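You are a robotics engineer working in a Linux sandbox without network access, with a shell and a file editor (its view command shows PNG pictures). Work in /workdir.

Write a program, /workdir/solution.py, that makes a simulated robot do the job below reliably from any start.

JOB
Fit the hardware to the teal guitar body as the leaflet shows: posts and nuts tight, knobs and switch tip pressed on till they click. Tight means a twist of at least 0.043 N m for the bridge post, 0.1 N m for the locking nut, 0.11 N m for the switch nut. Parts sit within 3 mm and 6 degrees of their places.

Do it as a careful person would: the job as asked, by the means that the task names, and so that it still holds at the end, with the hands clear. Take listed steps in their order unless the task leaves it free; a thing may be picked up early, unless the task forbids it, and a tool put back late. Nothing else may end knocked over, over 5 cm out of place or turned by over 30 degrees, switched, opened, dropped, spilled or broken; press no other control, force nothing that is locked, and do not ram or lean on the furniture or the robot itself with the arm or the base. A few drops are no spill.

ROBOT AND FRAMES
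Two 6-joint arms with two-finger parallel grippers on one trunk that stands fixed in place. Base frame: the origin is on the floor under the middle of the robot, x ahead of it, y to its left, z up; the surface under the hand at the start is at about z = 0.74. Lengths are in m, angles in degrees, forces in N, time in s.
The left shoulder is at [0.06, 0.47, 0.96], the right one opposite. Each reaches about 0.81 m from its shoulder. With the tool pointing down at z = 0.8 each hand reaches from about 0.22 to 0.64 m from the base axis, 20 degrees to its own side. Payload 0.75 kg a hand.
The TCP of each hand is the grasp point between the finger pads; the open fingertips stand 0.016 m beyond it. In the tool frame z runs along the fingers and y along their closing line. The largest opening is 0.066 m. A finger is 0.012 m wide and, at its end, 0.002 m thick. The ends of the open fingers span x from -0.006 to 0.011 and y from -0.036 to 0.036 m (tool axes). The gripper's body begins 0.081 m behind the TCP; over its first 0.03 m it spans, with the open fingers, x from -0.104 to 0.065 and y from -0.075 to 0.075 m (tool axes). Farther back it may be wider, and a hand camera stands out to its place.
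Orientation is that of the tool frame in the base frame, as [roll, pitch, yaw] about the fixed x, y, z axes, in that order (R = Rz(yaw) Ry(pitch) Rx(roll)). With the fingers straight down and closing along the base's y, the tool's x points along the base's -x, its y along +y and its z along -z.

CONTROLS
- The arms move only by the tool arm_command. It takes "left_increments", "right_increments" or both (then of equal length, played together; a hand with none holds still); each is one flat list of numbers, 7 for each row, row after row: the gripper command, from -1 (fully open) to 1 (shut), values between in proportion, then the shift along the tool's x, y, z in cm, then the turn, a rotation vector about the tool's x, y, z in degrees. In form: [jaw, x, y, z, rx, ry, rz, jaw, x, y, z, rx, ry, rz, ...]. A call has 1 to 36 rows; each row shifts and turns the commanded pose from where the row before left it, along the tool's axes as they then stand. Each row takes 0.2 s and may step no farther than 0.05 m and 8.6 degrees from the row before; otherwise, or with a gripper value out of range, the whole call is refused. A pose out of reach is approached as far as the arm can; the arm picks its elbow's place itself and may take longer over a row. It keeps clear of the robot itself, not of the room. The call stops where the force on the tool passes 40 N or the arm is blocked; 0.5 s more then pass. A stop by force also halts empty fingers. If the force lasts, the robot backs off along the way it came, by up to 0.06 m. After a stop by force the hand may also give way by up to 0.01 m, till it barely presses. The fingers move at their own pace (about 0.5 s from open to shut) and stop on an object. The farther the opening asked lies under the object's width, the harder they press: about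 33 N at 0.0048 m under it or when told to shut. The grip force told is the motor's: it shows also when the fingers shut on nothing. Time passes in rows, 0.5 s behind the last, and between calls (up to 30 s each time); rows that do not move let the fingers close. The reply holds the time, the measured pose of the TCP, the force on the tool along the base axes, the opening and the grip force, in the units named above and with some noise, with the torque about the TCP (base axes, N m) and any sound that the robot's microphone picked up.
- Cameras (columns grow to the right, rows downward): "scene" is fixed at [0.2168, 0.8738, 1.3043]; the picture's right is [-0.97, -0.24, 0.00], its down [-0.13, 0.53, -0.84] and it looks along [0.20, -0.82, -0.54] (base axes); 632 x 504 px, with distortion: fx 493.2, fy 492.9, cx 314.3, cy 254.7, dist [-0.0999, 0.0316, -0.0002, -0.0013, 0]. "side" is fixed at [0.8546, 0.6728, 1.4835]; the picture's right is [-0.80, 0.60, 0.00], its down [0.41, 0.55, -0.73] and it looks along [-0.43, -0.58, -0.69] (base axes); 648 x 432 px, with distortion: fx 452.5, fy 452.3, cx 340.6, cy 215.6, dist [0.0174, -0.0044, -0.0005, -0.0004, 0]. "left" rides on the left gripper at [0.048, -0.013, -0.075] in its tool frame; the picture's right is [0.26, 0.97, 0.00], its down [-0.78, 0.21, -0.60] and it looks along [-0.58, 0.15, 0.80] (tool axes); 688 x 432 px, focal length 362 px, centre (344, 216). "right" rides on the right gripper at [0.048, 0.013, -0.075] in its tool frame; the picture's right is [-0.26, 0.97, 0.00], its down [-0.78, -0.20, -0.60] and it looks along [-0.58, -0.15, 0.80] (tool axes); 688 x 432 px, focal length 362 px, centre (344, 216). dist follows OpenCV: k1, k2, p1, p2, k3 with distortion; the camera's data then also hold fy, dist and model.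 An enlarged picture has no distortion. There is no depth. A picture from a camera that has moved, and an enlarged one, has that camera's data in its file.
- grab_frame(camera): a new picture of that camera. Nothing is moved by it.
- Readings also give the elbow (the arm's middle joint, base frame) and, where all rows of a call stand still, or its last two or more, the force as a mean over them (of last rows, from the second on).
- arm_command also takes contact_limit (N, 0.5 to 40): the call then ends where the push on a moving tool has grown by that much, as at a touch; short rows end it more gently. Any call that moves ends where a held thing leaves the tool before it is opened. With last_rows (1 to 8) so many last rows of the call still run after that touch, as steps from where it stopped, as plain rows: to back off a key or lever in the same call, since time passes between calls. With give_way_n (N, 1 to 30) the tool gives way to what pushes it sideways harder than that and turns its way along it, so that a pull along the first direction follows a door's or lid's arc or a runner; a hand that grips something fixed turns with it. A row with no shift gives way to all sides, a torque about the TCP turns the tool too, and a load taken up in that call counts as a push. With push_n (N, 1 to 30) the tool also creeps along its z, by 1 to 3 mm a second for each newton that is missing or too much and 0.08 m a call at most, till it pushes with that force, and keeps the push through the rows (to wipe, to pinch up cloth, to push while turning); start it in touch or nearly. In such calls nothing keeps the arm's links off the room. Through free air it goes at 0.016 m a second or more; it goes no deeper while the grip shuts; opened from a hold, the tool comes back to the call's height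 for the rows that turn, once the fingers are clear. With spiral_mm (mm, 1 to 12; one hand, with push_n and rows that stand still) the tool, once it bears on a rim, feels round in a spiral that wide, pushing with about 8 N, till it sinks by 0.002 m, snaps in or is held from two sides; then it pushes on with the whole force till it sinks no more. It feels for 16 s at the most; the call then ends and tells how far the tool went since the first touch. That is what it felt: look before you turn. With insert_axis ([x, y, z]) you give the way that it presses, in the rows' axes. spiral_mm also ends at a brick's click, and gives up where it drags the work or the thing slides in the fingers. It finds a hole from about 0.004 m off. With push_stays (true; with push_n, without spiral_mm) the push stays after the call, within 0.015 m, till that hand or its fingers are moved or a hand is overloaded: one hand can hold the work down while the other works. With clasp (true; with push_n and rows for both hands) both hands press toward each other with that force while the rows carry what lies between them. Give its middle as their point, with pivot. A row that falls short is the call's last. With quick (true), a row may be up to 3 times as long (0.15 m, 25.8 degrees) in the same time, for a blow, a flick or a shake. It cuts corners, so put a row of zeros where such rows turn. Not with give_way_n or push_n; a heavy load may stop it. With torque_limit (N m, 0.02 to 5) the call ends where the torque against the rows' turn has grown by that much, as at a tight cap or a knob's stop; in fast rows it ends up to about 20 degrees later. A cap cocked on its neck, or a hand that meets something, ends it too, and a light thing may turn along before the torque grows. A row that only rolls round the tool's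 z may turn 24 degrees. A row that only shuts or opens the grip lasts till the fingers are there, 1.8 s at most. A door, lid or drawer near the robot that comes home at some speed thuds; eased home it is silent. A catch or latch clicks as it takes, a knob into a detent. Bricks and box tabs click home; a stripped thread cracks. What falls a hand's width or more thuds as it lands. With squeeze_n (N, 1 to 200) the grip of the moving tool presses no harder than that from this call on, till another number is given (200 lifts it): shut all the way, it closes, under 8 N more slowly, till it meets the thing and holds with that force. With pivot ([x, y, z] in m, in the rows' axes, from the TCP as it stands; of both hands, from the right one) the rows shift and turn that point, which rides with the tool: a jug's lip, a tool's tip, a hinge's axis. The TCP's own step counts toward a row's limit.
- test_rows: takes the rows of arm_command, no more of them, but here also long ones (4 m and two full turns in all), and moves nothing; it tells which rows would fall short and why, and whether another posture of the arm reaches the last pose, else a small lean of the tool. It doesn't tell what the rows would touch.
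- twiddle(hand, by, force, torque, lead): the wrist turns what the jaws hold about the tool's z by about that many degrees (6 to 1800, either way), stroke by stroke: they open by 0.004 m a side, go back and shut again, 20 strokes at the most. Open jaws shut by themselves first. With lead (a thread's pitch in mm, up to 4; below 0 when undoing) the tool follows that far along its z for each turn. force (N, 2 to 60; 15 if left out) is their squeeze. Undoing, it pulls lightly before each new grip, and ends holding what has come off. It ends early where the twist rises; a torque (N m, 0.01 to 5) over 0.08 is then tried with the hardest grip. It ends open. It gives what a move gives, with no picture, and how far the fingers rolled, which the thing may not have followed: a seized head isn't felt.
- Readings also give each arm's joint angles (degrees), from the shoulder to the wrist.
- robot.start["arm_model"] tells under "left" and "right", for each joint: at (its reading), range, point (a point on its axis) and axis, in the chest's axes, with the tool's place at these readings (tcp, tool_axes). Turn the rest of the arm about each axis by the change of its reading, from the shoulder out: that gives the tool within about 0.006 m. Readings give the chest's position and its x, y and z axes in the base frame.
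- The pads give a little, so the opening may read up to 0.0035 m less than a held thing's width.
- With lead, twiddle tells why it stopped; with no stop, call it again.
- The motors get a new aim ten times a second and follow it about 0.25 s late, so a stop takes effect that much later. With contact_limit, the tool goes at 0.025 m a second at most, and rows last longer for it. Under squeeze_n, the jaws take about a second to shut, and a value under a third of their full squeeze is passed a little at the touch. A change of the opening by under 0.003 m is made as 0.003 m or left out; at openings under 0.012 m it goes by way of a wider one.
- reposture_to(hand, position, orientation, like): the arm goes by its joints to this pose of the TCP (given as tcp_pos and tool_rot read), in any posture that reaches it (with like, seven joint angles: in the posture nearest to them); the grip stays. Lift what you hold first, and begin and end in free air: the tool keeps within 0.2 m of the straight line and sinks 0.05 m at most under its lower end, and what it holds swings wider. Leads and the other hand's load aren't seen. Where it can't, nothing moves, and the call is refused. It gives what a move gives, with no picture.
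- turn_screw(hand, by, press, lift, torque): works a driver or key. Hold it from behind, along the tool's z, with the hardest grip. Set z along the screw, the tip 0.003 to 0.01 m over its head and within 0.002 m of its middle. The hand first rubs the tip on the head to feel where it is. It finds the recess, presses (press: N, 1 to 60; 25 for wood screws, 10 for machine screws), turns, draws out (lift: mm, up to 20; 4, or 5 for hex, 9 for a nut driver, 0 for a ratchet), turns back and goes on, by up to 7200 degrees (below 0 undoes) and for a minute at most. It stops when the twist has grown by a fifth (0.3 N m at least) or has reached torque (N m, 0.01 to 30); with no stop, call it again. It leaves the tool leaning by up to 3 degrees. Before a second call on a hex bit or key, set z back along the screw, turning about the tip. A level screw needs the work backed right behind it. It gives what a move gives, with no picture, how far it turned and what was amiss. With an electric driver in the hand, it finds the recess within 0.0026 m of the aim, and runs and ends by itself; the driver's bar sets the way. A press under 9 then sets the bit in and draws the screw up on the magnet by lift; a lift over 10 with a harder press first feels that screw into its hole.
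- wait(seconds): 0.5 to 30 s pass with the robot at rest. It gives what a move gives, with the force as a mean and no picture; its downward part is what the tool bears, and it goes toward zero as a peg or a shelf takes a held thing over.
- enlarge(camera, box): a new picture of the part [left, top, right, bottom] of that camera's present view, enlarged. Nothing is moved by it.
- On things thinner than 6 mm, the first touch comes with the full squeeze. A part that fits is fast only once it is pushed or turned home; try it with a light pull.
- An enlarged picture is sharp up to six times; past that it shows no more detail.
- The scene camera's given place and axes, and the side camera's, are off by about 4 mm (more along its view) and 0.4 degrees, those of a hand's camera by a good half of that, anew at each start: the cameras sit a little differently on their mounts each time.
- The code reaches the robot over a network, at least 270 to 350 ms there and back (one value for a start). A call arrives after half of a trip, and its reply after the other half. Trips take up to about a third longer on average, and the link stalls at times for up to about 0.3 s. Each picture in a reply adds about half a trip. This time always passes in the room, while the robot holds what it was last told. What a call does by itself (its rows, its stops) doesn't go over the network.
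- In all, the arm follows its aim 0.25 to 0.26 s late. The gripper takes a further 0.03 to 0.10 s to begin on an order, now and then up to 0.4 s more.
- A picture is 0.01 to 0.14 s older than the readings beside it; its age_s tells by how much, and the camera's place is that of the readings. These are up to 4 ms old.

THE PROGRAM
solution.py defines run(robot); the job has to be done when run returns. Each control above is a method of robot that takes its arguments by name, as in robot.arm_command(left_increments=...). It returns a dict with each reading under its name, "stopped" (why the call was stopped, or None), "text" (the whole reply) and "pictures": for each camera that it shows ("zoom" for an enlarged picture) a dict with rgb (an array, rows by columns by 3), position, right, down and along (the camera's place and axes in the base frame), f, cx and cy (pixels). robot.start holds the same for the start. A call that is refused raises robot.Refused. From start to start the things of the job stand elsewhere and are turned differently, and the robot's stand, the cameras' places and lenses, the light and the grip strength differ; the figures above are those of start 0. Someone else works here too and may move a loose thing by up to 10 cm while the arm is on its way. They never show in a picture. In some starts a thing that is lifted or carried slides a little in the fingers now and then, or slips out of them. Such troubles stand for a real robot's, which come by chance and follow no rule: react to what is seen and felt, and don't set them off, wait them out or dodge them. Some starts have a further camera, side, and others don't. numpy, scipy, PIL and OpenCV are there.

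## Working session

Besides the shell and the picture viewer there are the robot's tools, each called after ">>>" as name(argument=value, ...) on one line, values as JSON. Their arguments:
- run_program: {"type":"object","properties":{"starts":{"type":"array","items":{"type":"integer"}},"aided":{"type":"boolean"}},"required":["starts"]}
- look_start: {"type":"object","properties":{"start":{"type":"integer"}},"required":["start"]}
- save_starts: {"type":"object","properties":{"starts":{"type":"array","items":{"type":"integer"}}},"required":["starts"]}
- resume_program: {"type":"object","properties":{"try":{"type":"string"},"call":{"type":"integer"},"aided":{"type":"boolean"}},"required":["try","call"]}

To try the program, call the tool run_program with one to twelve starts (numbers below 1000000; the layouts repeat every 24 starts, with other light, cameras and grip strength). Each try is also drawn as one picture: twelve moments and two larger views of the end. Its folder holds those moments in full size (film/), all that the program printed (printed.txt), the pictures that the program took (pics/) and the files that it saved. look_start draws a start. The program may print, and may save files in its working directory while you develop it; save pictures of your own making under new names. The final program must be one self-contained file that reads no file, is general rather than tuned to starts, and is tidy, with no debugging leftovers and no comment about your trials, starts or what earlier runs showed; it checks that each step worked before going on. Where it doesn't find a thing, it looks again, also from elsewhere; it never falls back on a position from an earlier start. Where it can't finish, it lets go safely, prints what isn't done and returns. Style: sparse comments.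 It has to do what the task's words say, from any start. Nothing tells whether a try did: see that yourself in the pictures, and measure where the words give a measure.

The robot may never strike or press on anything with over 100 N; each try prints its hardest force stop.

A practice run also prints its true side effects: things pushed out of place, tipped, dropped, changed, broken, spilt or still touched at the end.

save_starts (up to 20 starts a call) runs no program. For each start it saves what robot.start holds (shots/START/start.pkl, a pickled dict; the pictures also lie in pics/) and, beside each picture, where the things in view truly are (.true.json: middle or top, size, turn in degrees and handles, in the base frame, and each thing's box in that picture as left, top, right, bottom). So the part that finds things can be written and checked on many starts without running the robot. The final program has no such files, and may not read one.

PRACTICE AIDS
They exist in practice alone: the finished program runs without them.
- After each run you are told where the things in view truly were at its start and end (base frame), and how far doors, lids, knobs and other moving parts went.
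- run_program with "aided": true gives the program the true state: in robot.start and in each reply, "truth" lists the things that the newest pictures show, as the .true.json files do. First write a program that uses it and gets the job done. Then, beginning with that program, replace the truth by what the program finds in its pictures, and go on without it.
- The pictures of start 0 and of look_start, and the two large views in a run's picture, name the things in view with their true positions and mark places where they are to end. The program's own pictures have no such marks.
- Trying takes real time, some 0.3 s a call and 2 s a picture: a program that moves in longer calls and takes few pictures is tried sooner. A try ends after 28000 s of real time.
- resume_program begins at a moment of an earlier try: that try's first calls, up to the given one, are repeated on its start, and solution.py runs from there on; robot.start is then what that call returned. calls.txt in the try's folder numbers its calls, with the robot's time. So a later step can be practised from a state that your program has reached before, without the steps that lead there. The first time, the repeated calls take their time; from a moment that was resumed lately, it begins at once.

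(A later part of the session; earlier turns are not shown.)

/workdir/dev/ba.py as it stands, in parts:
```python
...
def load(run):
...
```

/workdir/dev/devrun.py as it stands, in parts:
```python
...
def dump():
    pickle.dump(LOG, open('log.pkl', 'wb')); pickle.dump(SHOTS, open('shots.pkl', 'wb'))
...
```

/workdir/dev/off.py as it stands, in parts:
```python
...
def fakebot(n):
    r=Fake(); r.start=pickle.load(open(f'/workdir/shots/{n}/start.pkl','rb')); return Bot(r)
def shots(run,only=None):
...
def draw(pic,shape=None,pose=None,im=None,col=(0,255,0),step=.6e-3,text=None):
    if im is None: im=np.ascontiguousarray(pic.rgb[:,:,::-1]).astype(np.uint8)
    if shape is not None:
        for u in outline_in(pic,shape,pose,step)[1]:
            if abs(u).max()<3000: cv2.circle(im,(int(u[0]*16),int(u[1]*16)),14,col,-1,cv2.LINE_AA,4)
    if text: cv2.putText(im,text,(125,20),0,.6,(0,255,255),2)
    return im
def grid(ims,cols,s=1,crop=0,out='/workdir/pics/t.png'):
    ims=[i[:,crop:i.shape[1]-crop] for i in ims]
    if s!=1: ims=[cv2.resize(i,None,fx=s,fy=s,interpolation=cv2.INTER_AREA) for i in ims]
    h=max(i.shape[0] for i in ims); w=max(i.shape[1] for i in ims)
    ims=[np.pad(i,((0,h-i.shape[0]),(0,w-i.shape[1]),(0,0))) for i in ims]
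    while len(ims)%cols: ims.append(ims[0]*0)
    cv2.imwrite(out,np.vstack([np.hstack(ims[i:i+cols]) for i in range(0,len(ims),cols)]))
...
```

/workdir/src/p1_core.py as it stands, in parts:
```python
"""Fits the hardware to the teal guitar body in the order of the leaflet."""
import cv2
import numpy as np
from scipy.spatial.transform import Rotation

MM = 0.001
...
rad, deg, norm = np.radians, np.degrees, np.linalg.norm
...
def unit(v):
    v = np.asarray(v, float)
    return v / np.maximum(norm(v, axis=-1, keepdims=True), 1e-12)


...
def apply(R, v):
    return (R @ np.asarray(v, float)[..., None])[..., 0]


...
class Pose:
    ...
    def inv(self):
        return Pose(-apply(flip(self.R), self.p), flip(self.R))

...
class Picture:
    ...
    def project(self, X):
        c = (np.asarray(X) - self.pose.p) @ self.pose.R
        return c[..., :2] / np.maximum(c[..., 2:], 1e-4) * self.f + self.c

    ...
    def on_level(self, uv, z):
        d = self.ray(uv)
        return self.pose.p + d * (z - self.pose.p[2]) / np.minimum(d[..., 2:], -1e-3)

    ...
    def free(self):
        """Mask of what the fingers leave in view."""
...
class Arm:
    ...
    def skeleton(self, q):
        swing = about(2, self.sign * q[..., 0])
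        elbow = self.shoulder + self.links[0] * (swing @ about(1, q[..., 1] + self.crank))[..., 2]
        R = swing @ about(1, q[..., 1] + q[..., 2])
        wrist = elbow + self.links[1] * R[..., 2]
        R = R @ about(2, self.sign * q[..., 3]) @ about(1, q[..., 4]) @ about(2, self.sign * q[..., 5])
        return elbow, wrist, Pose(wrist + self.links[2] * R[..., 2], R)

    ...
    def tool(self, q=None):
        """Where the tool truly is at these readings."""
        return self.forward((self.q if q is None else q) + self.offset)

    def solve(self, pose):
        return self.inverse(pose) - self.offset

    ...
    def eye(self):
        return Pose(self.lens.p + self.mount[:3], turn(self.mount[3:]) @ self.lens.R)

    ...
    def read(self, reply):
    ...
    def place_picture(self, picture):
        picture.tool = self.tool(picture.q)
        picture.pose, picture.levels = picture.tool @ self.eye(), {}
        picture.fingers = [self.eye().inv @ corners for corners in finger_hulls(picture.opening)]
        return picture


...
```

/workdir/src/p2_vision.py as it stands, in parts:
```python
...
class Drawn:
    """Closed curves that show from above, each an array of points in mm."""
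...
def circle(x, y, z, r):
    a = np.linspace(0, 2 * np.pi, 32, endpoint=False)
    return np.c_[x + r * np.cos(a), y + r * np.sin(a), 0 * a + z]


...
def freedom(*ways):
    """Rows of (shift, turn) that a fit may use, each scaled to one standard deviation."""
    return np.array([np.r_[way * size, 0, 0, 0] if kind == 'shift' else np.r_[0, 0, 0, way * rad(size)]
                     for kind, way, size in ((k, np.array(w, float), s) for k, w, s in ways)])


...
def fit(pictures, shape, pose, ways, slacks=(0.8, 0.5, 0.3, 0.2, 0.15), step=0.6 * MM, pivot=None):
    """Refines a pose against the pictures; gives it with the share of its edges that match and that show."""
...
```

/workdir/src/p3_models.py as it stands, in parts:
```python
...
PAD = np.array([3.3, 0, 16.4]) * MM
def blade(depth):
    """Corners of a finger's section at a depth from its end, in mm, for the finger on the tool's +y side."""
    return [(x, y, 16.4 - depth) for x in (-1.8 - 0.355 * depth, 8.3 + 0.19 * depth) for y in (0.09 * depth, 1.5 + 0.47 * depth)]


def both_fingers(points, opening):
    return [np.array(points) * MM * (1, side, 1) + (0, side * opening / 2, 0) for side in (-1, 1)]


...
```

>>> run_program(starts=[0,1,4,5,8,9,13,15,17,18,21,23])

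```text
start 0: the program ran to its end; ended at 115 s after 70 calls; force stops 0; side effects: none; picture: runs/013_start0/film.png
truly, at the start (base frame, m): covered pickup middle [0.384, -0.225, 0.753], turned 88.0 degrees; pickup ring middle [0.5, -0.275, 0.744], turned -92.0 degrees; brass spacer middle [0.413, 0.316, 0.754], turned 58.0 degrees; covered pickup middle [0.347, -0.441, 0.753], turned -135.0 degrees; pickup ring middle [0.362, -0.298, 0.744], turned 79.0 degrees; brass spacer middle [0.761, 0.301, 0.744], turned -143.0 degrees; bridge middle [0.536, -0.444, 0.746], turned -96.0 degrees; tailpiece middle [0.436, -0.369, 0.747], turned -93.0 degrees; switch washer middle [0.485, 0.314, 0.759], turned -90.0 degrees; finger guard middle [0.6, -0.34, 0.755], turned -82.0 degrees; bridge post middle [0.389, 0.379, 0.758], turned 133.0 degrees; locking nut middle [0.507, 0.423, 0.756], turned -113.0 degrees; bridge post middle [0.328, 0.289, 0.748], turned 159.0 degrees; locking nut middle [0.606, 0.386, 0.756], turned 37.0 degrees; control knob middle [0.434, 0.398, 0.757], turned 112.0 degrees; control knob middle [0.688, 0.354, 0.747], turned -90.0 degrees
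truly, at the end (base frame, m): covered pickup middle [0.384, -0.225, 0.753], turned 88.0 degrees; pickup ring middle [0.5, -0.275, 0.744], turned -92.0 degrees; brass spacer middle [0.413, 0.316, 0.754], turned 58.0 degrees; covered pickup middle [0.347, -0.441, 0.753], turned -135.0 degrees; pickup ring middle [0.362, -0.298, 0.744], turned 79.0 degrees; brass spacer middle [0.761, 0.301, 0.744], turned -143.0 degrees; bridge middle [0.536, -0.444, 0.746], turned -96.0 degrees; tailpiece middle [0.436, -0.369, 0.747], turned -93.0 degrees; switch washer middle [0.485, 0.314, 0.759], turned -90.0 degrees; finger guard middle [0.6, -0.34, 0.755], turned -82.0 degrees; bridge post middle [0.389, 0.379, 0.758], turned 133.0 degrees; locking nut middle [0.507, 0.423, 0.756], turned -113.0 degrees; bridge post middle [0.328, 0.289, 0.748], turned 159.0 degrees; locking nut middle [0.606, 0.386, 0.756], turned 37.0 degrees; control knob middle [0.434, 0.398, 0.757], turned 112.0 degrees; control knob middle [0.688, 0.354, 0.747], turned -90.0 degrees

start 1: the program ran to its end; ended at 108 s after 70 calls; force stops 0; side effects: none; picture: runs/013_start1/film.png
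truly, at the start (base frame, m): covered pickup middle [0.586, -0.436, 0.753], turned 69.0 degrees; pickup ring middle [0.375, -0.236, 0.744], turned -85.0 degrees; brass spacer middle [0.628, 0.314, 0.754], turned 114.0 degrees; covered pickup middle [0.427, -0.448, 0.753], turned 53.0 degrees; pickup ring middle [0.504, -0.35, 0.744], turned -84.0 degrees; brass spacer middle [0.398, 0.466, 0.744], turned -18.0 degrees; bridge middle [0.361, -0.338, 0.746], turned -170.0 degrees; tailpiece middle [0.698, -0.287, 0.747], turned 34.0 degrees; switch washer middle [0.485, 0.314, 0.759], turned -90.0 degrees; finger guard middle [0.606, -0.274, 0.755], turned -105.0 degrees; bridge post middle [0.662, 0.266, 0.748], turned 143.0 degrees; locking nut middle [0.513, 0.431, 0.756], turned 149.0 degrees; bridge post middle [0.528, 0.394, 0.758], turned 176.0 degrees; locking nut middle [0.586, 0.37, 0.756], turned 130.0 degrees; control knob middle [0.402, 0.421, 0.757], turned -90.0 degrees; control knob middle [0.304, 0.308, 0.747], turned -74.0 degrees
truly, at the end (base frame, m): covered pickup middle [0.586, -0.436, 0.753], turned 69.0 degrees; pickup ring middle [0.375, -0.236, 0.744], turned -85.0 degrees; brass spacer middle [0.628, 0.314, 0.754], turned 114.0 degrees; covered pickup middle [0.427, -0.448, 0.753], turned 53.0 degrees; pickup ring middle [0.504, -0.35, 0.744], turned -84.0 degrees; brass spacer middle [0.398, 0.466, 0.744], turned -18.0 degrees; bridge middle [0.361, -0.338, 0.746], turned -170.0 degrees; tailpiece middle [0.698, -0.287, 0.747], turned 34.0 degrees; switch washer middle [0.485, 0.314, 0.759], turned -90.0 degrees; finger guard middle [0.606, -0.274, 0.755], turned -105.0 degrees; bridge post middle [0.662, 0.266, 0.748], turned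 143.0 degrees; locking nut middle [0.513, 0.431, 0.756], turned 149.0 degrees; bridge post middle [0.528, 0.394, 0.758], turned 176.0 degrees; locking nut middle [0.586, 0.37, 0.756], turned 130.0 degrees; control knob middle [0.402, 0.421, 0.757], turned -90.0 degrees; control knob middle [0.304, 0.308, 0.747], turned -74.0 degrees

start 4: the program ran to its end; ended at 110 s after 70 calls; force stops 0; side effects: none; picture: runs/013_start4/film.png
truly, at the start (base frame, m): covered pickup middle [0.298, -0.294, 0.753], turned -83.0 degrees; pickup ring middle [0.328, -0.524, 0.744], turned -75.0 degrees; brass spacer middle [0.253, 0.182, 0.744], turned 52.0 degrees; covered pickup middle [0.417, -0.303, 0.753], turned -85.0 degrees; pickup ring middle [0.322, -0.392, 0.744], turned 153.0 degrees; brass spacer middle [0.264, 0.365, 0.744], turned -129.0 degrees; bridge middle [0.517, -0.491, 0.746], turned 122.0 degrees; tailpiece middle [0.421, -0.532, 0.747], turned -164.0 degrees; switch washer middle [0.435, 0.264, 0.759], turned -90.0 degrees; finger guard middle [0.55, -0.348, 0.755], turned -99.0 degrees; bridge post middle [0.356, 0.214, 0.748], turned 178.0 degrees; locking nut middle [0.499, 0.22, 0.746], turned 21.0 degrees; bridge post middle [0.566, 0.214, 0.748], turned 179.0 degrees; locking nut middle [0.512, 0.379, 0.756], turned 26.0 degrees; control knob middle [0.689, 0.341, 0.747], turned -45.0 degrees; control knob middle [0.339, 0.299, 0.757], turned 77.0 degrees
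truly, at the end (base frame, m): covered pickup middle [0.298, -0.294, 0.753], turned -83.0 degrees; pickup ring middle [0.328, -0.524, 0.744], turned -75.0 degrees; brass spacer middle [0.253, 0.182, 0.744], turned 52.0 degrees; covered pickup middle [0.417, -0.303, 0.753], turned -85.0 degrees; pickup ring middle [0.322, -0.392, 0.744], turned 153.0 degrees; brass spacer middle [0.264, 0.365, 0.744], turned -129.0 degrees; bridge middle [0.517, -0.491, 0.746], turned 122.0 degrees; tailpiece middle [0.421, -0.532, 0.747], turned -164.0 degrees; switch washer middle [0.435, 0.264, 0.759], turned -90.0 degrees; finger guard middle [0.55, -0.348, 0.755], turned -99.0 degrees; bridge post middle [0.356, 0.214, 0.748], turned 178.0 degrees; locking nut middle [0.499, 0.22, 0.746], turned 21.0 degrees; bridge post middle [0.566, 0.214, 0.748], turned 179.0 degrees; locking nut middle [0.512, 0.379, 0.756], turned 26.0 degrees; control knob middle [0.689, 0.341, 0.747], turned -45.0 degrees; control knob middle [0.339, 0.299, 0.757], turned 77.0 degrees

start 5: the program ran to its end; ended at 111 s after 70 calls; force stops 0; side effects: none; picture: runs/013_start5/film.png
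truly, at the start (base frame, m): covered pickup middle [0.378, -0.355, 0.753], turned -163.0 degrees; pickup ring middle [0.509, -0.303, 0.744], turned -78.0 degrees; brass spacer middle [0.447, 0.414, 0.744], turned -71.0 degrees; covered pickup middle [0.538, -0.478, 0.753], turned -26.0 degrees; pickup ring middle [0.506, -0.392, 0.744], turned -94.0 degrees; brass spacer middle [0.559, 0.338, 0.754], turned 119.0 degrees; bridge middle [0.404, -0.505, 0.746], turned 3.0 degrees; tailpiece middle [0.692, -0.43, 0.747], turned 29.0 degrees; switch washer middle [0.485, 0.264, 0.759], turned -90.0 degrees; finger guard middle [0.616, -0.372, 0.755], turned -90.0 degrees; bridge post middle [0.603, 0.368, 0.758], turned 164.0 degrees; locking nut middle [0.705, 0.257, 0.746], turned -58.0 degrees; bridge post middle [0.558, 0.404, 0.758], turned -117.0 degrees; locking nut middle [0.749, 0.281, 0.746], turned 11.0 degrees; control knob middle [0.335, 0.413, 0.753], turned -178.0 degrees; control knob middle [0.299, 0.325, 0.747], turned -173.0 degrees
truly, at the end (base frame, m): covered pickup middle [0.378, -0.355, 0.753], turned -163.0 degrees; pickup ring middle [0.509, -0.303, 0.744], turned -78.0 degrees; brass spacer middle [0.447, 0.414, 0.744], turned -71.0 degrees; covered pickup middle [0.538, -0.478, 0.753], turned -26.0 degrees; pickup ring middle [0.506, -0.392, 0.744], turned -94.0 degrees; brass spacer middle [0.559, 0.338, 0.754], turned 119.0 degrees; bridge middle [0.404, -0.505, 0.746], turned 3.0 degrees; tailpiece middle [0.692, -0.43, 0.747], turned 29.0 degrees; switch washer middle [0.485, 0.264, 0.759], turned -90.0 degrees; finger guard middle [0.616, -0.372, 0.755], turned -90.0 degrees; locking nut middle [0.705, 0.257, 0.746], turned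 -58.0 degrees; locking nut middle [0.749, 0.281, 0.746], turned 11.0 degrees; control knob middle [0.335, 0.413, 0.753], turned -178.0 degrees; control knob middle [0.299, 0.325, 0.747], turned -173.0 degrees; control knob middle [0.493, 0.349, 0.757], turned -40.0 degrees; control knob middle [0.381, 0.383, 0.757], turned 140.0 degrees

start 8: the program ran to its end; ended at 107 s after 70 calls; force stops 0; side effects: none; picture: runs/013_start8/film.png
truly, at the start (base frame, m): covered pickup middle [0.277, -0.337, 0.753], turned -7.0 degrees; pickup ring middle [0.424, -0.295, 0.744], turned -93.0 degrees; brass spacer middle [0.701, 0.302, 0.744], turned -163.0 degrees; covered pickup middle [0.312, -0.514, 0.753], turned -46.0 degrees; pickup ring middle [0.682, -0.318, 0.744], turned -5.0 degrees; brass spacer middle [0.443, 0.411, 0.747], turned 0.0 degrees; bridge middle [0.357, -0.38, 0.746], turned -149.0 degrees; tailpiece middle [0.449, -0.45, 0.747], turned -89.0 degrees; switch washer middle [0.435, 0.264, 0.759], turned -90.0 degrees; finger guard middle [0.562, -0.333, 0.755], turned -80.0 degrees; bridge post middle [0.364, 0.225, 0.748], turned 2.0 degrees; locking nut middle [0.393, 0.266, 0.756], turned -1.0 degrees; bridge post middle [0.275, 0.3, 0.748], turned 0.0 degrees; locking nut middle [0.608, 0.362, 0.746], turned 140.0 degrees; control knob middle [0.392, 0.336, 0.757], turned 134.0 degrees; control knob middle [0.257, 0.373, 0.747], turned -74.0 degrees
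truly, at the end (base frame, m): covered pickup middle [0.277, -0.337, 0.753], turned -7.0 degrees; pickup ring middle [0.424, -0.295, 0.744], turned -93.0 degrees; brass spacer middle [0.701, 0.302, 0.744], turned -163.0 degrees; covered pickup middle [0.312, -0.514, 0.753], turned -46.0 degrees; pickup ring middle [0.682, -0.318, 0.744], turned -5.0 degrees; brass spacer middle [0.443, 0.411, 0.747], turned 0.0 degrees; bridge middle [0.357, -0.38, 0.746], turned -149.0 degrees; tailpiece middle [0.449, -0.45, 0.747], turned -89.0 degrees; switch washer middle [0.435, 0.264, 0.759], turned -90.0 degrees; finger guard middle [0.562, -0.333, 0.755], turned -80.0 degrees; bridge post middle [0.364, 0.225, 0.748], turned 2.0 degrees; locking nut middle [0.393, 0.266, 0.756], turned -1.0 degrees; bridge post middle [0.275, 0.3, 0.748], turned 0.0 degrees; locking nut middle [0.608, 0.362, 0.746], turned 140.0 degrees; control knob middle [0.392, 0.336, 0.757], turned 134.0 degrees; control knob middle [0.257, 0.373, 0.747], turned -74.0 degrees

start 9: the program ran to its end; ended at 113 s after 70 calls; force stops 0; side effects: none; picture: runs/013_start9/film.png
truly, at the start (base frame, m): covered pickup middle [0.612, -0.172, 0.753], turned 96.0 degrees; pickup ring middle [0.439, -0.198, 0.744], turned -127.0 degrees; brass spacer middle [0.503, 0.518, 0.744], turned -112.0 degrees; covered pickup middle [0.452, -0.339, 0.753], turned 86.0 degrees; pickup ring middle [0.417, -0.421, 0.744], turned 63.0 degrees; brass spacer middle [0.669, 0.252, 0.744], turned -105.0 degrees; bridge middle [0.497, -0.279, 0.746], turned 97.0 degrees; tailpiece middle [0.735, -0.247, 0.747], turned 127.0 degrees; switch washer middle [0.485, 0.364, 0.759], turned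 -90.0 degrees; finger guard middle [0.618, -0.302, 0.755], turned -72.0 degrees; bridge post middle [0.491, 0.435, 0.758], turned -71.0 degrees; locking nut middle [0.307, 0.27, 0.746], turned -88.0 degrees; bridge post middle [0.688, 0.408, 0.748], turned -92.0 degrees; locking nut middle [0.575, 0.356, 0.756], turned 119.0 degrees; control knob middle [0.302, 0.46, 0.747], turned -150.0 degrees; control knob middle [0.359, 0.449, 0.757], turned 12.0 degrees
truly, at the end (base frame, m): covered pickup middle [0.612, -0.172, 0.753], turned 96.0 degrees; pickup ring middle [0.439, -0.198, 0.744], turned -127.0 degrees; brass spacer middle [0.503, 0.518, 0.744], turned -112.0 degrees; covered pickup middle [0.452, -0.339, 0.753], turned 86.0 degrees; pickup ring middle [0.417, -0.421, 0.744], turned 63.0 degrees; brass spacer middle [0.669, 0.252, 0.744], turned -105.0 degrees; bridge middle [0.497, -0.279, 0.746], turned 97.0 degrees; tailpiece middle [0.735, -0.247, 0.747], turned 127.0 degrees; switch washer middle [0.485, 0.364, 0.759], turned -90.0 degrees; finger guard middle [0.618, -0.302, 0.755], turned -72.0 degrees; bridge post middle [0.491, 0.435, 0.758], turned -71.0 degrees; locking nut middle [0.307, 0.27, 0.746], turned -88.0 degrees; bridge post middle [0.688, 0.408, 0.748], turned -92.0 degrees; locking nut middle [0.575, 0.356, 0.756], turned 119.0 degrees; control knob middle [0.302, 0.46, 0.747], turned -150.0 degrees; control knob middle [0.359, 0.449, 0.757], turned 12.0 degrees

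start 13: the program ran to its end; ended at 108 s after 70 calls; force stops 0; side effects: none; picture: runs/013_start13/film.png
truly, at the start (base frame, m): covered pickup middle [0.479, -0.231, 0.753], turned 83.0 degrees; pickup ring middle [0.623, -0.415, 0.744], turned 31.0 degrees; brass spacer middle [0.67, 0.403, 0.744], turned 130.0 degrees; covered pickup middle [0.382, -0.363, 0.753], turned -111.0 degrees; pickup ring middle [0.494, -0.375, 0.744], turned 12.0 degrees; brass spacer middle [0.711, 0.295, 0.744], turned -15.0 degrees; bridge middle [0.366, -0.279, 0.746], turned 120.0 degrees; tailpiece middle [0.381, -0.476, 0.747], turned 130.0 degrees; switch washer middle [0.485, 0.314, 0.759], turned -90.0 degrees; finger guard middle [0.618, -0.275, 0.755], turned -90.0 degrees; bridge post middle [0.584, 0.43, 0.758], turned -33.0 degrees; locking nut middle [0.398, 0.265, 0.746], turned 91.0 degrees; bridge post middle [0.514, 0.409, 0.758], turned -110.0 degrees; locking nut middle [0.717, 0.446, 0.746], turned 101.0 degrees; control knob middle [0.592, 0.383, 0.757], turned 33.0 degrees; control knob middle [0.58, 0.269, 0.747], turned -164.0 degrees
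truly, at the end (base frame, m): covered pickup middle [0.479, -0.231, 0.753], turned 83.0 degrees; pickup ring middle [0.623, -0.415, 0.744], turned 31.0 degrees; brass spacer middle [0.67, 0.403, 0.744], turned 130.0 degrees; covered pickup middle [0.382, -0.363, 0.753], turned -111.0 degrees; pickup ring middle [0.494, -0.375, 0.744], turned 12.0 degrees; brass spacer middle [0.711, 0.295, 0.744], turned -15.0 degrees; bridge middle [0.366, -0.279, 0.746], turned 120.0 degrees; tailpiece middle [0.381, -0.476, 0.747], turned 130.0 degrees; switch washer middle [0.485, 0.314, 0.759], turned -90.0 degrees; finger guard middle [0.618, -0.275, 0.755], turned -90.0 degrees; bridge post middle [0.584, 0.43, 0.758], turned -33.0 degrees; locking nut middle [0.398, 0.265, 0.746], turned 91.0 degrees; bridge post middle [0.514, 0.409, 0.758], turned -110.0 degrees; locking nut middle [0.717, 0.446, 0.746], turned 101.0 degrees; control knob middle [0.592, 0.383, 0.757], turned 33.0 degrees; control knob middle [0.58, 0.269, 0.747], turned -164.0 degrees

start 15: the program ran to its end; ended at 113 s after 70 calls; force stops 0; side effects: none; picture: runs/013_start15/film.png
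truly, at the start (base frame, m): covered pickup middle [0.392, -0.339, 0.753], turned 78.0 degrees; pickup ring middle [0.506, -0.341, 0.744], turned -91.0 degrees; brass spacer middle [0.524, 0.329, 0.754], turned -3.0 degrees; covered pickup middle [0.402, -0.431, 0.753], turned -4.0 degrees; pickup ring middle [0.499, -0.415, 0.744], turned -88.0 degrees; brass spacer middle [0.312, 0.05, 0.744], turned -78.0 degrees; bridge middle [0.402, -0.57, 0.746], turned 155.0 degrees; tailpiece middle [0.72, -0.375, 0.747], turned 68.0 degrees; switch washer middle [0.485, 0.214, 0.759], turned -90.0 degrees; finger guard middle [0.598, -0.424, 0.755], turned -96.0 degrees; bridge post middle [0.325, 0.287, 0.748], turned 21.0 degrees; locking nut middle [0.593, 0.285, 0.756], turned 74.0 degrees; bridge post middle [0.295, 0.11, 0.748], turned -90.0 degrees; locking nut middle [0.694, 0.141, 0.746], turned -138.0 degrees; control knob middle [0.37, 0.35, 0.757], turned 0.0 degrees; control knob middle [0.428, 0.242, 0.757], turned 114.0 degrees
truly, at the end (base frame, m): covered pickup middle [0.392, -0.339, 0.753], turned 78.0 degrees; pickup ring middle [0.506, -0.341, 0.744], turned -91.0 degrees; brass spacer middle [0.524, 0.329, 0.754], turned -3.0 degrees; covered pickup middle [0.402, -0.431, 0.753], turned -4.0 degrees; pickup ring middle [0.499, -0.415, 0.744], turned -88.0 degrees; brass spacer middle [0.312, 0.05, 0.744], turned -78.0 degrees; bridge middle [0.402, -0.57, 0.746], turned 155.0 degrees; tailpiece middle [0.72, -0.375, 0.747], turned 68.0 degrees; switch washer middle [0.485, 0.214, 0.759], turned -90.0 degrees; finger guard middle [0.598, -0.424, 0.755], turned -96.0 degrees; bridge post middle [0.325, 0.287, 0.748], turned 21.0 degrees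; locking nut middle [0.593, 0.285, 0.756], turned 74.0 degrees; bridge post middle [0.295, 0.11, 0.748], turned -90.0 degrees; locking nut middle [0.694, 0.141, 0.746], turned -138.0 degrees; control knob middle [0.37, 0.35, 0.757], turned 0.0 degrees; control knob middle [0.428, 0.242, 0.757], turned 114.0 degrees

start 17: the program ran to its end; ended at 109 s after 70 calls; force stops 0; side effects: none; picture: runs/013_start17/film.png
truly, at the start (base frame, m): covered pickup middle [0.387, -0.427, 0.753], turned -52.0 degrees; pickup ring middle [0.539, -0.191, 0.744], turned -114.0 degrees; brass spacer middle [0.513, 0.323, 0.744], turned -150.0 degrees; covered pickup middle [0.513, -0.382, 0.753], turned 95.0 degrees; pickup ring middle [0.485, -0.271, 0.744], turned -90.0 degrees; brass spacer middle [0.529, 0.462, 0.754], turned -40.0 degrees; bridge middle [0.337, -0.274, 0.746], turned -25.0 degrees; tailpiece middle [0.713, -0.322, 0.747], turned -15.0 degrees; switch washer middle [0.485, 0.364, 0.759], turned -90.0 degrees; finger guard middle [0.625, -0.318, 0.755], turned -101.0 degrees; bridge post middle [0.661, 0.319, 0.748], turned -175.0 degrees; locking nut middle [0.495, 0.447, 0.756], turned -88.0 degrees; bridge post middle [0.304, 0.209, 0.748], turned 53.0 degrees; locking nut middle [0.441, 0.366, 0.756], turned -175.0 degrees; control knob middle [0.588, 0.352, 0.757], turned 160.0 degrees; control knob middle [0.498, 0.5, 0.757], turned 17.0 degrees
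truly, at the end (base frame, m): covered pickup middle [0.387, -0.427, 0.753], turned -52.0 degrees; pickup ring middle [0.539, -0.191, 0.744], turned -114.0 degrees; brass spacer middle [0.513, 0.323, 0.744], turned -150.0 degrees; covered pickup middle [0.513, -0.382, 0.753], turned 95.0 degrees; pickup ring middle [0.485, -0.271, 0.744], turned -90.0 degrees; brass spacer middle [0.529, 0.462, 0.754], turned -40.0 degrees; bridge middle [0.337, -0.274, 0.746], turned -25.0 degrees; tailpiece middle [0.713, -0.322, 0.747], turned -15.0 degrees; switch washer middle [0.485, 0.364, 0.759], turned -90.0 degrees; finger guard middle [0.625, -0.318, 0.755], turned -101.0 degrees; bridge post middle [0.661, 0.319, 0.748], turned -175.0 degrees; locking nut middle [0.495, 0.447, 0.756], turned -88.0 degrees; bridge post middle [0.304, 0.209, 0.748], turned 53.0 degrees; locking nut middle [0.441, 0.366, 0.756], turned -175.0 degrees; control knob middle [0.588, 0.352, 0.757], turned 160.0 degrees; control knob middle [0.498, 0.5, 0.757], turned 17.0 degrees

start 18: the program ran to its end; ended at 115 s after 70 calls; force stops 0; side effects: none; picture: runs/013_start18/film.png
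truly, at the start (base frame, m): covered pickup middle [0.429, -0.407, 0.753], turned -52.0 degrees; pickup ring middle [0.62, -0.554, 0.744], turned 64.0 degrees; brass spacer middle [0.348, 0.25, 0.754], turned 2.0 degrees; covered pickup middle [0.433, -0.512, 0.753], turned -34.0 degrees; pickup ring middle [0.545, -0.371, 0.744], turned -163.0 degrees; brass spacer middle [0.507, 0.354, 0.754], turned -22.0 degrees; bridge middle [0.336, -0.485, 0.746], turned -96.0 degrees; tailpiece middle [0.33, -0.564, 0.747], turned -176.0 degrees; switch washer middle [0.485, 0.214, 0.759], turned -90.0 degrees; finger guard middle [0.71, -0.403, 0.755], turned -84.0 degrees; bridge post middle [0.527, 0.276, 0.758], turned 3.0 degrees; locking nut middle [0.577, 0.249, 0.756], turned 66.0 degrees; bridge post middle [0.464, 0.391, 0.747], turned -140.0 degrees; locking nut middle [0.66, 0.187, 0.746], turned -62.0 degrees; control knob middle [0.341, 0.215, 0.757], turned -157.0 degrees; control knob middle [0.428, 0.288, 0.757], turned -57.0 degrees
truly, at the end (base frame, m): covered pickup middle [0.429, -0.407, 0.753], turned -52.0 degrees; pickup ring middle [0.62, -0.554, 0.744], turned 64.0 degrees; brass spacer middle [0.348, 0.25, 0.754], turned 2.0 degrees; covered pickup middle [0.433, -0.512, 0.753], turned -34.0 degrees; pickup ring middle [0.545, -0.371, 0.744], turned -163.0 degrees; brass spacer middle [0.507, 0.354, 0.754], turned -22.0 degrees; bridge middle [0.336, -0.485, 0.746], turned -96.0 degrees; tailpiece middle [0.33, -0.564, 0.747], turned -176.0 degrees; switch washer middle [0.485, 0.214, 0.759], turned -90.0 degrees; finger guard middle [0.71, -0.403, 0.755], turned -84.0 degrees; bridge post middle [0.527, 0.276, 0.758], turned 3.0 degrees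; locking nut middle [0.577, 0.249, 0.756], turned 66.0 degrees; bridge post middle [0.464, 0.391, 0.747], turned -140.0 degrees; locking nut middle [0.66, 0.187, 0.746], turned -62.0 degrees; control knob middle [0.341, 0.215, 0.757], turned -157.0 degrees; control knob middle [0.428, 0.288, 0.757], turned -57.0 degrees

start 21: the program ran to its end; ended at 114 s after 70 calls; force stops 0; side effects: none; picture: runs/013_start21/film.png
truly, at the start (base frame, m): covered pickup middle [0.565, -0.57, 0.753], turned -164.0 degrees; pickup ring middle [0.423, -0.344, 0.744], turned -100.0 degrees; brass spacer middle [0.523, 0.166, 0.744], turned 7.0 degrees; covered pickup middle [0.319, -0.507, 0.753], turned -78.0 degrees; pickup ring middle [0.361, -0.433, 0.744], turned -100.0 degrees; brass spacer middle [0.396, 0.257, 0.754], turned 35.0 degrees; bridge middle [0.294, -0.336, 0.746], turned 104.0 degrees; tailpiece middle [0.697, -0.386, 0.747], turned -98.0 degrees; switch washer middle [0.435, 0.214, 0.759], turned -90.0 degrees; finger guard middle [0.538, -0.368, 0.755], turned -83.0 degrees; bridge post middle [0.284, 0.364, 0.748], turned -8.0 degrees; locking nut middle [0.7, 0.258, 0.746], turned -146.0 degrees; bridge post middle [0.461, 0.346, 0.758], turned -113.0 degrees; locking nut middle [0.268, 0.237, 0.746], turned 44.0 degrees; control knob middle [0.581, 0.36, 0.753], turned -27.0 degrees; control knob middle [0.267, 0.278, 0.747], turned 10.0 degrees
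truly, at the end (base frame, m): covered pickup middle [0.565, -0.57, 0.753], turned -164.0 degrees; pickup ring middle [0.423, -0.344, 0.744], turned -100.0 degrees; brass spacer middle [0.523, 0.166, 0.744], turned 7.0 degrees; covered pickup middle [0.319, -0.507, 0.753], turned -78.0 degrees; pickup ring middle [0.361, -0.433, 0.744], turned -100.0 degrees; brass spacer middle [0.396, 0.257, 0.754], turned 35.0 degrees; bridge middle [0.294, -0.336, 0.746], turned 104.0 degrees; tailpiece middle [0.697, -0.386, 0.747], turned -98.0 degrees; switch washer middle [0.435, 0.214, 0.759], turned -90.0 degrees; finger guard middle [0.538, -0.368, 0.755], turned -83.0 degrees; bridge post middle [0.284, 0.364, 0.748], turned -8.0 degrees; locking nut middle [0.7, 0.258, 0.746], turned -146.0 degrees; bridge post middle [0.461, 0.346, 0.758], turned -113.0 degrees; locking nut middle [0.268, 0.237, 0.746], turned 44.0 degrees; control knob middle [0.581, 0.36, 0.753], turned -27.0 degrees; control knob middle [0.267, 0.278, 0.747], turned 10.0 degrees

start 23: the program ran to its end; ended at 113 s after 70 calls; force stops 0; side effects: none; picture: runs/013_start23/film.png
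truly, at the start (base frame, m): covered pickup middle [0.369, -0.234, 0.753], turned -91.0 degrees; pickup ring middle [0.471, -0.206, 0.744], turned -103.0 degrees; brass spacer middle [0.561, 0.483, 0.754], turned -177.0 degrees; covered pickup middle [0.38, -0.387, 0.753], turned 7.0 degrees; pickup ring middle [0.463, -0.3, 0.744], turned 92.0 degrees; brass spacer middle [0.597, 0.446, 0.754], turned -147.0 degrees; bridge middle [0.347, -0.305, 0.746], turned 61.0 degrees; tailpiece middle [0.531, -0.378, 0.747], turned 92.0 degrees; switch washer middle [0.485, 0.364, 0.759], turned -90.0 degrees; finger guard middle [0.643, -0.295, 0.755], turned -89.0 degrees; bridge post middle [0.314, 0.348, 0.748], turned 176.0 degrees; locking nut middle [0.728, 0.222, 0.746], turned -5.0 degrees; bridge post middle [0.322, 0.446, 0.747], turned -174.0 degrees; locking nut middle [0.306, 0.394, 0.746], turned 160.0 degrees; control knob middle [0.362, 0.513, 0.753], turned -127.0 degrees; control knob middle [0.402, 0.324, 0.752], turned -44.0 degrees
truly, at the end (base frame, m): covered pickup middle [0.369, -0.234, 0.753], turned -91.0 degrees; pickup ring middle [0.471, -0.206, 0.744], turned -103.0 degrees; brass spacer middle [0.561, 0.483, 0.754], turned -177.0 degrees; covered pickup middle [0.38, -0.387, 0.753], turned 7.0 degrees; pickup ring middle [0.463, -0.3, 0.744], turned 92.0 degrees; brass spacer middle [0.597, 0.446, 0.754], turned -147.0 degrees; bridge middle [0.347, -0.305, 0.746], turned 61.0 degrees; tailpiece middle [0.531, -0.378, 0.747], turned 92.0 degrees; switch washer middle [0.485, 0.364, 0.759], turned -90.0 degrees; finger guard middle [0.643, -0.295, 0.755], turned -89.0 degrees; bridge post middle [0.314, 0.348, 0.748], turned 176.0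 degrees; locking nut middle [0.728, 0.222, 0.746], turned -5.0 degrees; bridge post middle [0.322, 0.446, 0.747], turned -174.0 degrees; locking nut middle [0.306, 0.394, 0.746], turned 160.0 degrees; control knob middle [0.362, 0.513, 0.753], turned -127.0 degrees; control knob middle [0.402, 0.324, 0.752], turned -44.0 degrees
```

```bash
cd /workdir; ls runs | tail -12; head -20 runs/013_start0/out.txt; df -h /workdir | tail -1; du -sh runs
```

```text
013_start0
013_start1
013_start13
013_start15
013_start17
013_start18
013_start21
013_start23
013_start4
013_start5
013_start8
013_start9
[5 12s] miss [-0.42 -0.5   0.86 -0.4  -0.24  0.36]
[7 14s] miss [ 1.04 -0.04 -0.55  0.09  0.47 -0.21]
[9 18s] miss [-0.73  0.5  -0.57  0.05  0.31 -0.13]
[11 20s] miss [-0.12  0.1  -0.13 -0.08 -0.27  0.03]
[13 24s] miss [ 0.5  -0.71  1.    0.04 -0.55  0.01]
[15 27s] miss [-0.93  0.74 -1.01 -0.07  0.89  0.  ]
[17 30s] miss [ 0.93 -0.15 -0.03 -0.18 -0.02  0.25]
[19 34s] miss [-0.33 -0.23  0.54  0.24 -0.21  0.13]
[21 37s] miss [ 0.22  0.34 -0.09 -0.28  0.11 -0.1 ]
[23 40s] miss [ 0.1  -0.47  0.11  0.08 -0.26 -0.29]
[25 43s] miss [-0.48  0.33 -0.44 -0.15  0.29  0.16]
[27 46s] miss [ 0.62 -0.07  0.14  0.39  0.05 -0.33]
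[29 49s] miss [-0.19 -0.45  0.7  -0.07 -0.54  0.27]
[31 52s] miss [-0.43  0.23 -0.19  0.    0.05  0.09]
[33 55s] miss [ 0.43  0.07 -0.34  0.08  0.53  0.  ]
[35 58s] miss [-0.41  0.23  0.05 -0.08  0.11  0.06]
[38 66s] miss [-0.15  0.3  -0.92  0.18  0.39  0.59]
[40 69s] miss [ 0.15 -0.33  0.66 -0.22 -0.24 -0.01]
[42 72s] miss [ 0.6   0.01  0.12  0.09 -0.09 -0.31]
[44 75s] miss [ 0.27 -0.04 -0.43 -0.08  0.18  0.71]
/dev/vda        252G  2.0G   80G   3% /
461M	runs
```

```bash
cd /workdir; cat > /tmp/a.py <<'E'
exec(open('/workdir/dev/off.py').read())
b=fakebot(0)
for run in sorted(glob.glob('runs/013_*'))[:6]:
  L=pickle.load(open(f'{run}/log.pkl','rb'))
  for k,side in enumerate(('left','right')):
    D=[];pq=None
    for l in L:
        if l['name']=='arm_command' and side+'_increments' in l['kw']:
            q=l['qs'][k];a=l['aims'][k]
            if pq is not None: D.append((deg(a-q),deg(q-pq),norm((b.left.skeleton(q)[1]-b.left.shoulder)[:2]),len(l['kw'][side+'_increments'])//7-2))
            pq=q
    lag,dq,r,n=(np.array([d[i] for d in D]) for i in range(4))
    out=''
    for j in range(6):
        ok=abs(dq[:,j])>1.5
        A=np.c_[np.ones(len(r)),np.sign(dq[:,j])] if j!=1 else np.c_[r,np.sign(dq[:,j])]
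        x=np.linalg.lstsq(A[ok],lag[ok,j],rcond=None)[0]
        out+=' | %.2f %.2f s%.2f'%(*x,(A[ok]@x-lag[ok,j]).std())
    print(run[-7:],side[0],out)
print(np.c_[dq[:,0]/n,lag[:,0],r,dq[:,2]/n,lag[:,2],dq[:,4]/n,lag[:,4],dq[:,1]/n,lag[:,1]])
E
python /tmp/a.py
```

```text
_start0 l  | 0.02 0.06 s0.16 | -2.31 0.73 s0.26 | -0.55 0.49 s0.37 | 0.03 0.18 s0.12 | 0.07 0.09 s0.26 | -0.04 0.37 s0.14
_start0 r  | 0.08 0.03 s0.14 | -2.15 0.70 s0.15 | -0.60 0.46 s0.23 | 0.00 0.19 s0.12 | 0.11 0.22 s0.17 | 0.05 0.24 s0.18
_start1 l  | -0.01 0.08 s0.19 | -2.12 0.67 s0.23 | -0.68 0.51 s0.32 | 0.00 0.20 s0.10 | 0.11 0.15 s0.24 | -0.02 0.30 s0.17
_start1 r  | 0.06 0.12 s0.18 | -2.16 0.76 s0.20 | -0.54 0.42 s0.22 | 0.08 0.21 s0.15 | -0.03 0.14 s0.24 | 0.02 0.31 s0.12
start13 l  | -0.04 0.13 s0.24 | -2.26 0.67 s0.28 | -0.53 0.31 s0.42 | 0.12 0.17 s0.14 | -0.04 0.08 s0.25 | -0.10 0.36 s0.19
start13 r  | 0.07 0.08 s0.15 | -2.34 0.74 s0.31 | -0.42 0.34 s0.46 | 0.04 0.23 s0.14 | 0.01 0.12 s0.33 | 0.02 0.28 s0.10
start15 l  | -0.01 0.10 s0.18 | -2.05 0.69 s0.46 | -0.78 0.60 s0.87 | 0.11 0.24 s0.10 | 0.10 0.03 s0.46 | 0.02 0.36 s0.29
start15 r  | 0.04 0.18 s0.22 | -2.40 0.76 s0.36 | -0.39 0.47 s0.53 | -0.05 0.30 s0.13 | -0.01 0.04 s0.39 | -0.01 0.33 s0.20
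start17 l  | 0.00 0.12 s0.22 | -2.21 0.74 s0.45 | -0.82 0.47 s0.97 | 0.10 0.18 s0.15 | 0.19 0.05 s0.56 | 0.03 0.30 s0.18
start17 r  | 0.11 0.08 s0.28 | -2.31 0.91 s0.43 | -0.46 0.41 s0.85 | -0.02 0.24 s0.10 | -0.06 0.24 s0.44 | 0.14 0.29 s0.21
start18 l  | 0.00 0.12 s0.20 | -2.22 0.78 s0.72 | -0.56 0.41 s1.42 | 0.03 0.17 s0.19 | 0.05 0.12 s0.71 | 0.05 0.26 s0.21
start18 r  | 0.03 0.11 s0.22 | -1.93 0.69 s0.35 | -0.85 0.59 s0.40 | 0.03 0.20 s0.12 | 0.12 0.00 s0.26 | -0.03 0.31 s0.22
[[ 3.62 -0.17  0.54 -3.44 -2.03  1.27  0.59  3.95  0.09]
 [ 1.83  0.15  0.52  0.27 -0.21 -0.86  0.14 -0.57 -1.97]
 [-2.81  0.    0.57 -1.87 -1.5  -1.94 -0.16  1.95 -0.27]
 [-4.64  0.06  0.55  3.13 -0.94 -5.05  0.28 -1.1  -1.84]
 [ 0.71  0.34  0.54 -0.84 -1.11  3.53 -0.09 -0.75 -2.21]
 [-2.29 -0.25  0.56 -0.11 -0.62  1.71  0.1   1.3  -0.86]
 [ 4.47  0.15  0.52  1.94  0.27  1.25 -0.11 -1.52 -1.99]
 [ 1.31  0.26  0.49  1.51 -0.05  0.88  0.13 -1.93 -1.82]
 [-6.07 -0.47  0.37  6.41 -0.47 -3.19  0.37 -2.69 -0.98]
 [ 2.52  0.26  0.47 -6.13 -1.59  2.98  0.47  2.88 -0.09]
 [-5.47  0.17  0.52 -5.61 -0.88  1.34 -0.34  2.4  -0.43]
 [ 2.81  0.07  0.56 -0.73 -1.77 -2.74  0.39  1.52 -0.19]
 [-2.76 -0.    0.55 -0.53 -0.74  0.72 -0.05 -0.44 -1.93]
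 [-3.32 -0.07  0.5   3.74 -0.56  2.67  0.39 -2.77 -1.65]
 [ 3.01  0.51  0.45  4.94 -0.02 -2.22 -0.16 -1.48 -1.55]
 [-5.74 -0.1   0.34  4.48 -0.11 -0.21 -0.18 -3.95 -0.85]
 [ 6.35 -0.37  0.3  -3.24 -1.9  -0.72 -0.02 -2.45 -0.45]]
```

```bash
cd /workdir; cat > src/p4_calibrate.py <<'E'


# ---------------------------------------------------------------- calibration

def fingertip_in_camera(arm, pictures):
    """Where the middle of the fingertips lies in the camera's frame, from their outline in many pictures."""
    stack = np.array([cv2.GaussianBlur(p.rgb, (0, 0), 0.7).max(2) for p in pictures])
    high = np.percentile(stack, 80, axis=0).astype(np.float32)
    outline = Picture(np.dstack([np.clip(high, 0, 255)] * 3), pictures[0].f, pictures[0].c, arm.lens)
    level = cv2.threshold(high.astype(np.uint8), 0, 255, cv2.THRESH_OTSU)[0]
    dark = Picture(np.dstack([(high > level) * 100.] * 3), outline.f, outline.c, arm.lens)
    tip, root = blade(0), blade(30)
    edges = [both_fingers(pair, pictures[0].opening) for pair in ([tip[3], root[3]], [tip[0], root[0]], [tip[0], tip[2]])]
    shape = Drawn(*(np.vstack([edge, edge[1] + 1e-6]) / MM for pair in edges for edge in pair))
    ways = freedom(*[('shift', way, 0.004) for way in np.eye(3)], *[('turn', way, 0.3) for way in np.eye(3)])
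    pose = fit([dark], shape, Pose(), ways, (4, 3, 2, 1.5, 1, 0.6), pivot=PAD)[0]
    pose, match, _ = fit([outline], shape, pose, ways, (0.5, 0.3, 0.2), pivot=PAD)
    return arm.lens.inv @ (pose @ PAD), match


def keypoints(picture):
    """SIFT features of the bench as seen from straight above."""
    g = np.arange(-0.25, 0.25, 0.7 * MM)
    middle = picture.on_level(picture.c - (0, 60), 0.76)
    ground = middle + np.dstack([*np.meshgrid(g, -g), np.zeros((len(g), len(g)))])
    taps = picture.project(ground).astype(np.float32)
    flat = cv2.remap(cv2.cvtColor(picture.rgb, cv2.COLOR_RGB2GRAY), taps, None, cv2.INTER_CUBIC)
    mask = cv2.erode(cv2.remap(picture.free(), taps, None, cv2.INTER_NEAREST), np.ones((19, 19), np.uint8))
    keys, looks = cv2.SIFT_create(1200, contrastThreshold=0.01, enable_precise_upscale=True).detectAndCompute(flat, mask)
    if len(keys) < 20:
        return np.zeros((0, 3)), np.zeros((0, 2)), np.zeros((0, 128))
    at = ground[0, 0] + np.array([(k.pt[0], -k.pt[1], 0) for k in keys]) * 0.7 * MM
    return at, (picture.project(at) - picture.c) / picture.f, np.sqrt(looks / looks.sum(1, keepdims=True))


def tracks(pictures):
    """Features seen in three or more pictures: the picture, the feature's number and its ray for each sighting."""
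    found = [keypoints(p) for p in pictures]
    first = np.cumsum([0] + [len(f[0]) for f in found])
    links = []
    for i, j in itertools.combinations([k for k, f in enumerate(found) if len(f[0])], 2):
        (at, rays, looks), (at2, rays2, looks2) = found[i], found[j]
        alike = looks @ looks2.T * (cdist(at, at2) < 0.06)
        best, gaps = alike.argmax(1), np.sqrt(np.maximum(1 - np.partition(alike, -2, 1)[:, -2:], 0))
        a = np.flatnonzero((gaps[:, 1] < 0.75 * gaps[:, 0]) & (gaps[:, 1] < 0.35) & (alike.argmax(0)[best] == np.arange(len(best))))
        if len(a) >= 15:
            sound = cv2.findEssentialMat(rays[a], rays2[best[a]], np.eye(3), cv2.RANSAC, 0.999, 0.002)[1]
            if sound is not None and sound.sum() >= 12:
                a = a[sound.ravel() > 0]
                links.append(np.c_[first[i] + a, first[j] + best[a]])
    links = np.vstack(links)
    label = connected_components(coo_matrix((np.ones(len(links)), links.T), (first[-1],) * 2))[1]
    source = np.repeat(np.arange(len(found)), np.diff(first))
    count, spread = np.bincount(label), np.bincount(np.unique(np.c_[label, source], axis=0)[:, 0])
    use = ((count >= 3) & (count == spread))[label]
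    rays = np.vstack([f[1] for f in found])[use]
    return source[use], np.unique(label[use], return_inverse=True)[1], unit(np.c_[rays, np.ones(len(rays))])


def calibrate(arms, pictures):
    """Finds each arm's joint offsets and camera mount from overlapping pictures; gives the points that they show."""
    source, point, rays = tracks(pictures)
    own = [np.array([p.arm is arm for p in pictures]) for arm in arms]
    readings = np.array([p.q for p in pictures])
    tips = [fingertip_in_camera(arm, [p for p in pictures if p.arm is arm]) for arm in arms]
    scale = np.r_[rad([0.5, 0.7, 0.7, 2.5, 2.5, 2.5]), [3 * MM] * 3, rad([0.3] * 3)]
    total = coo_matrix((np.ones(len(point)), (point, np.arange(len(point))))).tocsr()

    def misses(x):
        places, axes, prior = np.zeros((len(pictures), 3)), np.zeros((len(pictures), 3, 3)), [x]
        for arm, mine, values, (tip, match) in zip(arms, own, x.reshape(-1, 12) * scale, tips):
            arm.offset, arm.mount = values[:6], values[6:]
            eyes = arm.tool(readings[mine]) @ arm.eye()
            places[mine], axes[mine] = eyes.p, eyes.R
            prior.append((arm.eye().inv @ PAD - tip) / (0.1 * MM) * (match > 0.5))
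        d = apply(axes[source], rays)
        M = (np.eye(3) - d[:, :, None] * d[:, None]) * trust[:, None, None] ** 2
        A = (total @ M.reshape(-1, 9)).reshape(-1, 3, 3) + 1e-7 * np.eye(3)
        X = np.linalg.solve(A, (total @ apply(M, places[source]))[..., None])[..., 0]
        return np.cross(unit(X[point] - places[source]), d) * pictures[0].f, np.concatenate(prior), X

    def residual(x):
        e, prior, X = misses(x)
        return np.r_[(e * trust[:, None]).ravel() / 0.8, prior, (X[bench, 2] - X[bench, 2].sum() / max(bench.sum(), 1)) / (3 * MM)]

    x, trust, bench = np.zeros(12 * len(arms)), np.ones(len(point)), np.zeros(point.max() + 1, bool)
    for leeway in (15, 8, 4, 2, 1, 0.7, 0.5, 0.5, 0.5):
        e, _, X = misses(x)
        trust = 1 / (1 + (norm(e, axis=1) / leeway) ** 2) ** 0.75
        good = total @ (trust > 0.6) >= 3
        if leeway < 1:
            bench = good & (abs(X[:, 2] - commonest(X[good, 2], 0.74, 0.008)) < 1.5 * MM)
        r = residual(x)
        J = np.array([residual(x + 1e-3 * way) - r for way in np.eye(len(x))]).T / 1e-3
        x = x - np.linalg.lstsq(J, r, rcond=None)[0]
    X = misses(x)[2]
    for picture in pictures:
        picture.arm.place_picture(picture)
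    return X[good]


def commonest(values, near, within):
    """The mode of the values round near."""
    levels = near + np.arange(-within, within, 0.1 * MM)
    return levels[np.exp(-0.5 * ((values[:, None] - levels) / (0.6 * MM)) ** 2).sum(0).argmax()]
E
python - <<'E'
s=open('/workdir/src/p1_core.py').read()
s=s.replace("import cv2\nimport numpy as np\n","import itertools\n\nimport cv2\nimport numpy as np\nfrom scipy.sparse import coo_matrix\nfrom scipy.sparse.csgraph import connected_components\nfrom scipy.spatial.distance import cdist\n")
open('/workdir/src/p1_core.py','w').write(s)
E
cat >> dev/off.py <<'E'
def survey_of(run,n=None):
    n=int(run.split('start')[-1]) if n is None else n
    b=fakebot(n%24); P=shots(run,['wide'])
    for p in P: p.arm=b.left if p.side=='left' else b.right; p.arm.place_picture(p)
    return b,P
E
cat > /tmp/a.py <<'E'
exec(open('/workdir/dev/off.py').read())
for run in sys.argv[1:]:
    b,P=survey_of(run); t=time.time()
    X=calibrate(b.arms,P)
    print(run,len(X),'%.0fs'%(time.time()-t),'table %.1f mat %.1f top %.1f'%tuple(commonest(X[:,2],z,w)/MM for z,w in((.74,.006),(.75,.004),(.789,.01))))
    for a in b.arms:
        tip,m=fingertip_in_camera(a,[p for p in P if p.arm is a]); print('  ',deg(a.offset),a.mount[:3]/MM,deg(a.mount[3:]),'tip',(a.eye().inv@PAD-tip)/MM,round(m,2))
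    pickle.dump(([np.r_[a.offset,a.mount] for a in b.arms],X),open(run+'/cal.pkl','wb'))
E
python /tmp/a.py runs/013_start18 runs/013_start4
```

```text
runs/013_start18 126 13s table 737.6 mat 746.8 top 789.0
   [ 0.07  0.23 -0.2   0.09  0.1  -2.79] [ 1.71 -1.05  0.69] [-0.1  -0.02  0.04] tip [-0.02  0.02  0.06] 0.91
   [ 0.48  0.29 -0.24 -1.6   0.78  0.19] [ 5.5   0.96 -1.9 ] [ 0.06 -0.18  0.01] tip [ 0.02 -0.03  0.04] 0.88
runs/013_start4 99 13s table 735.3 mat 749.1 top 786.7
   [-0.71  0.44 -0.48  3.36 -1.76 -2.28] [-0.57 -0.78  2.06] [0.06 0.43 0.07] tip [0.04 0.02 0.09] 0.92
   [-0.25  0.36 -0.01 -1.67 -0.02  0.15] [-2.51 -2.29  1.53] [-0.32  0.21 -0.01] tip [-0.03  0.01  0.1 ] 0.9
```

```bash
cd /workdir; cat > /tmp/b.py <<'E'
exec(open('/workdir/dev/off.py').read())
b,P=survey_of('runs/013_start4')
src,pt,rays=tracks(P)
print([len(keypoints(p)[0]) for p in P]); print(np.bincount(src), pt.max())
ims=[]
for i,p in enumerate(P):
    im=draw(p)
    for r in rays[src==i]: u=r[:2]/r[2]*p.f+p.c; cv2.circle(im,(int(u[0]),int(u[1])),5,(0,255,0),2)
    ims.append(im)
grid(ims,5,.5)
E
python /tmp/b.py
```

```text
[934, 975, 873, 1077, 786, 434, 885, 974, 698, 615, 405, 288, 229, 193, 54, 348, 745, 963, 988, 952, 1094, 846, 933, 958, 765, 879, 1048, 852, 800, 966, 819, 954]
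[  2  74  84 113  47  11  32   3   1   0   0  20  20   5   0   0   4  56  99  59  44  28  88  44  23  28  13  16   8  19  16  17] 286
```

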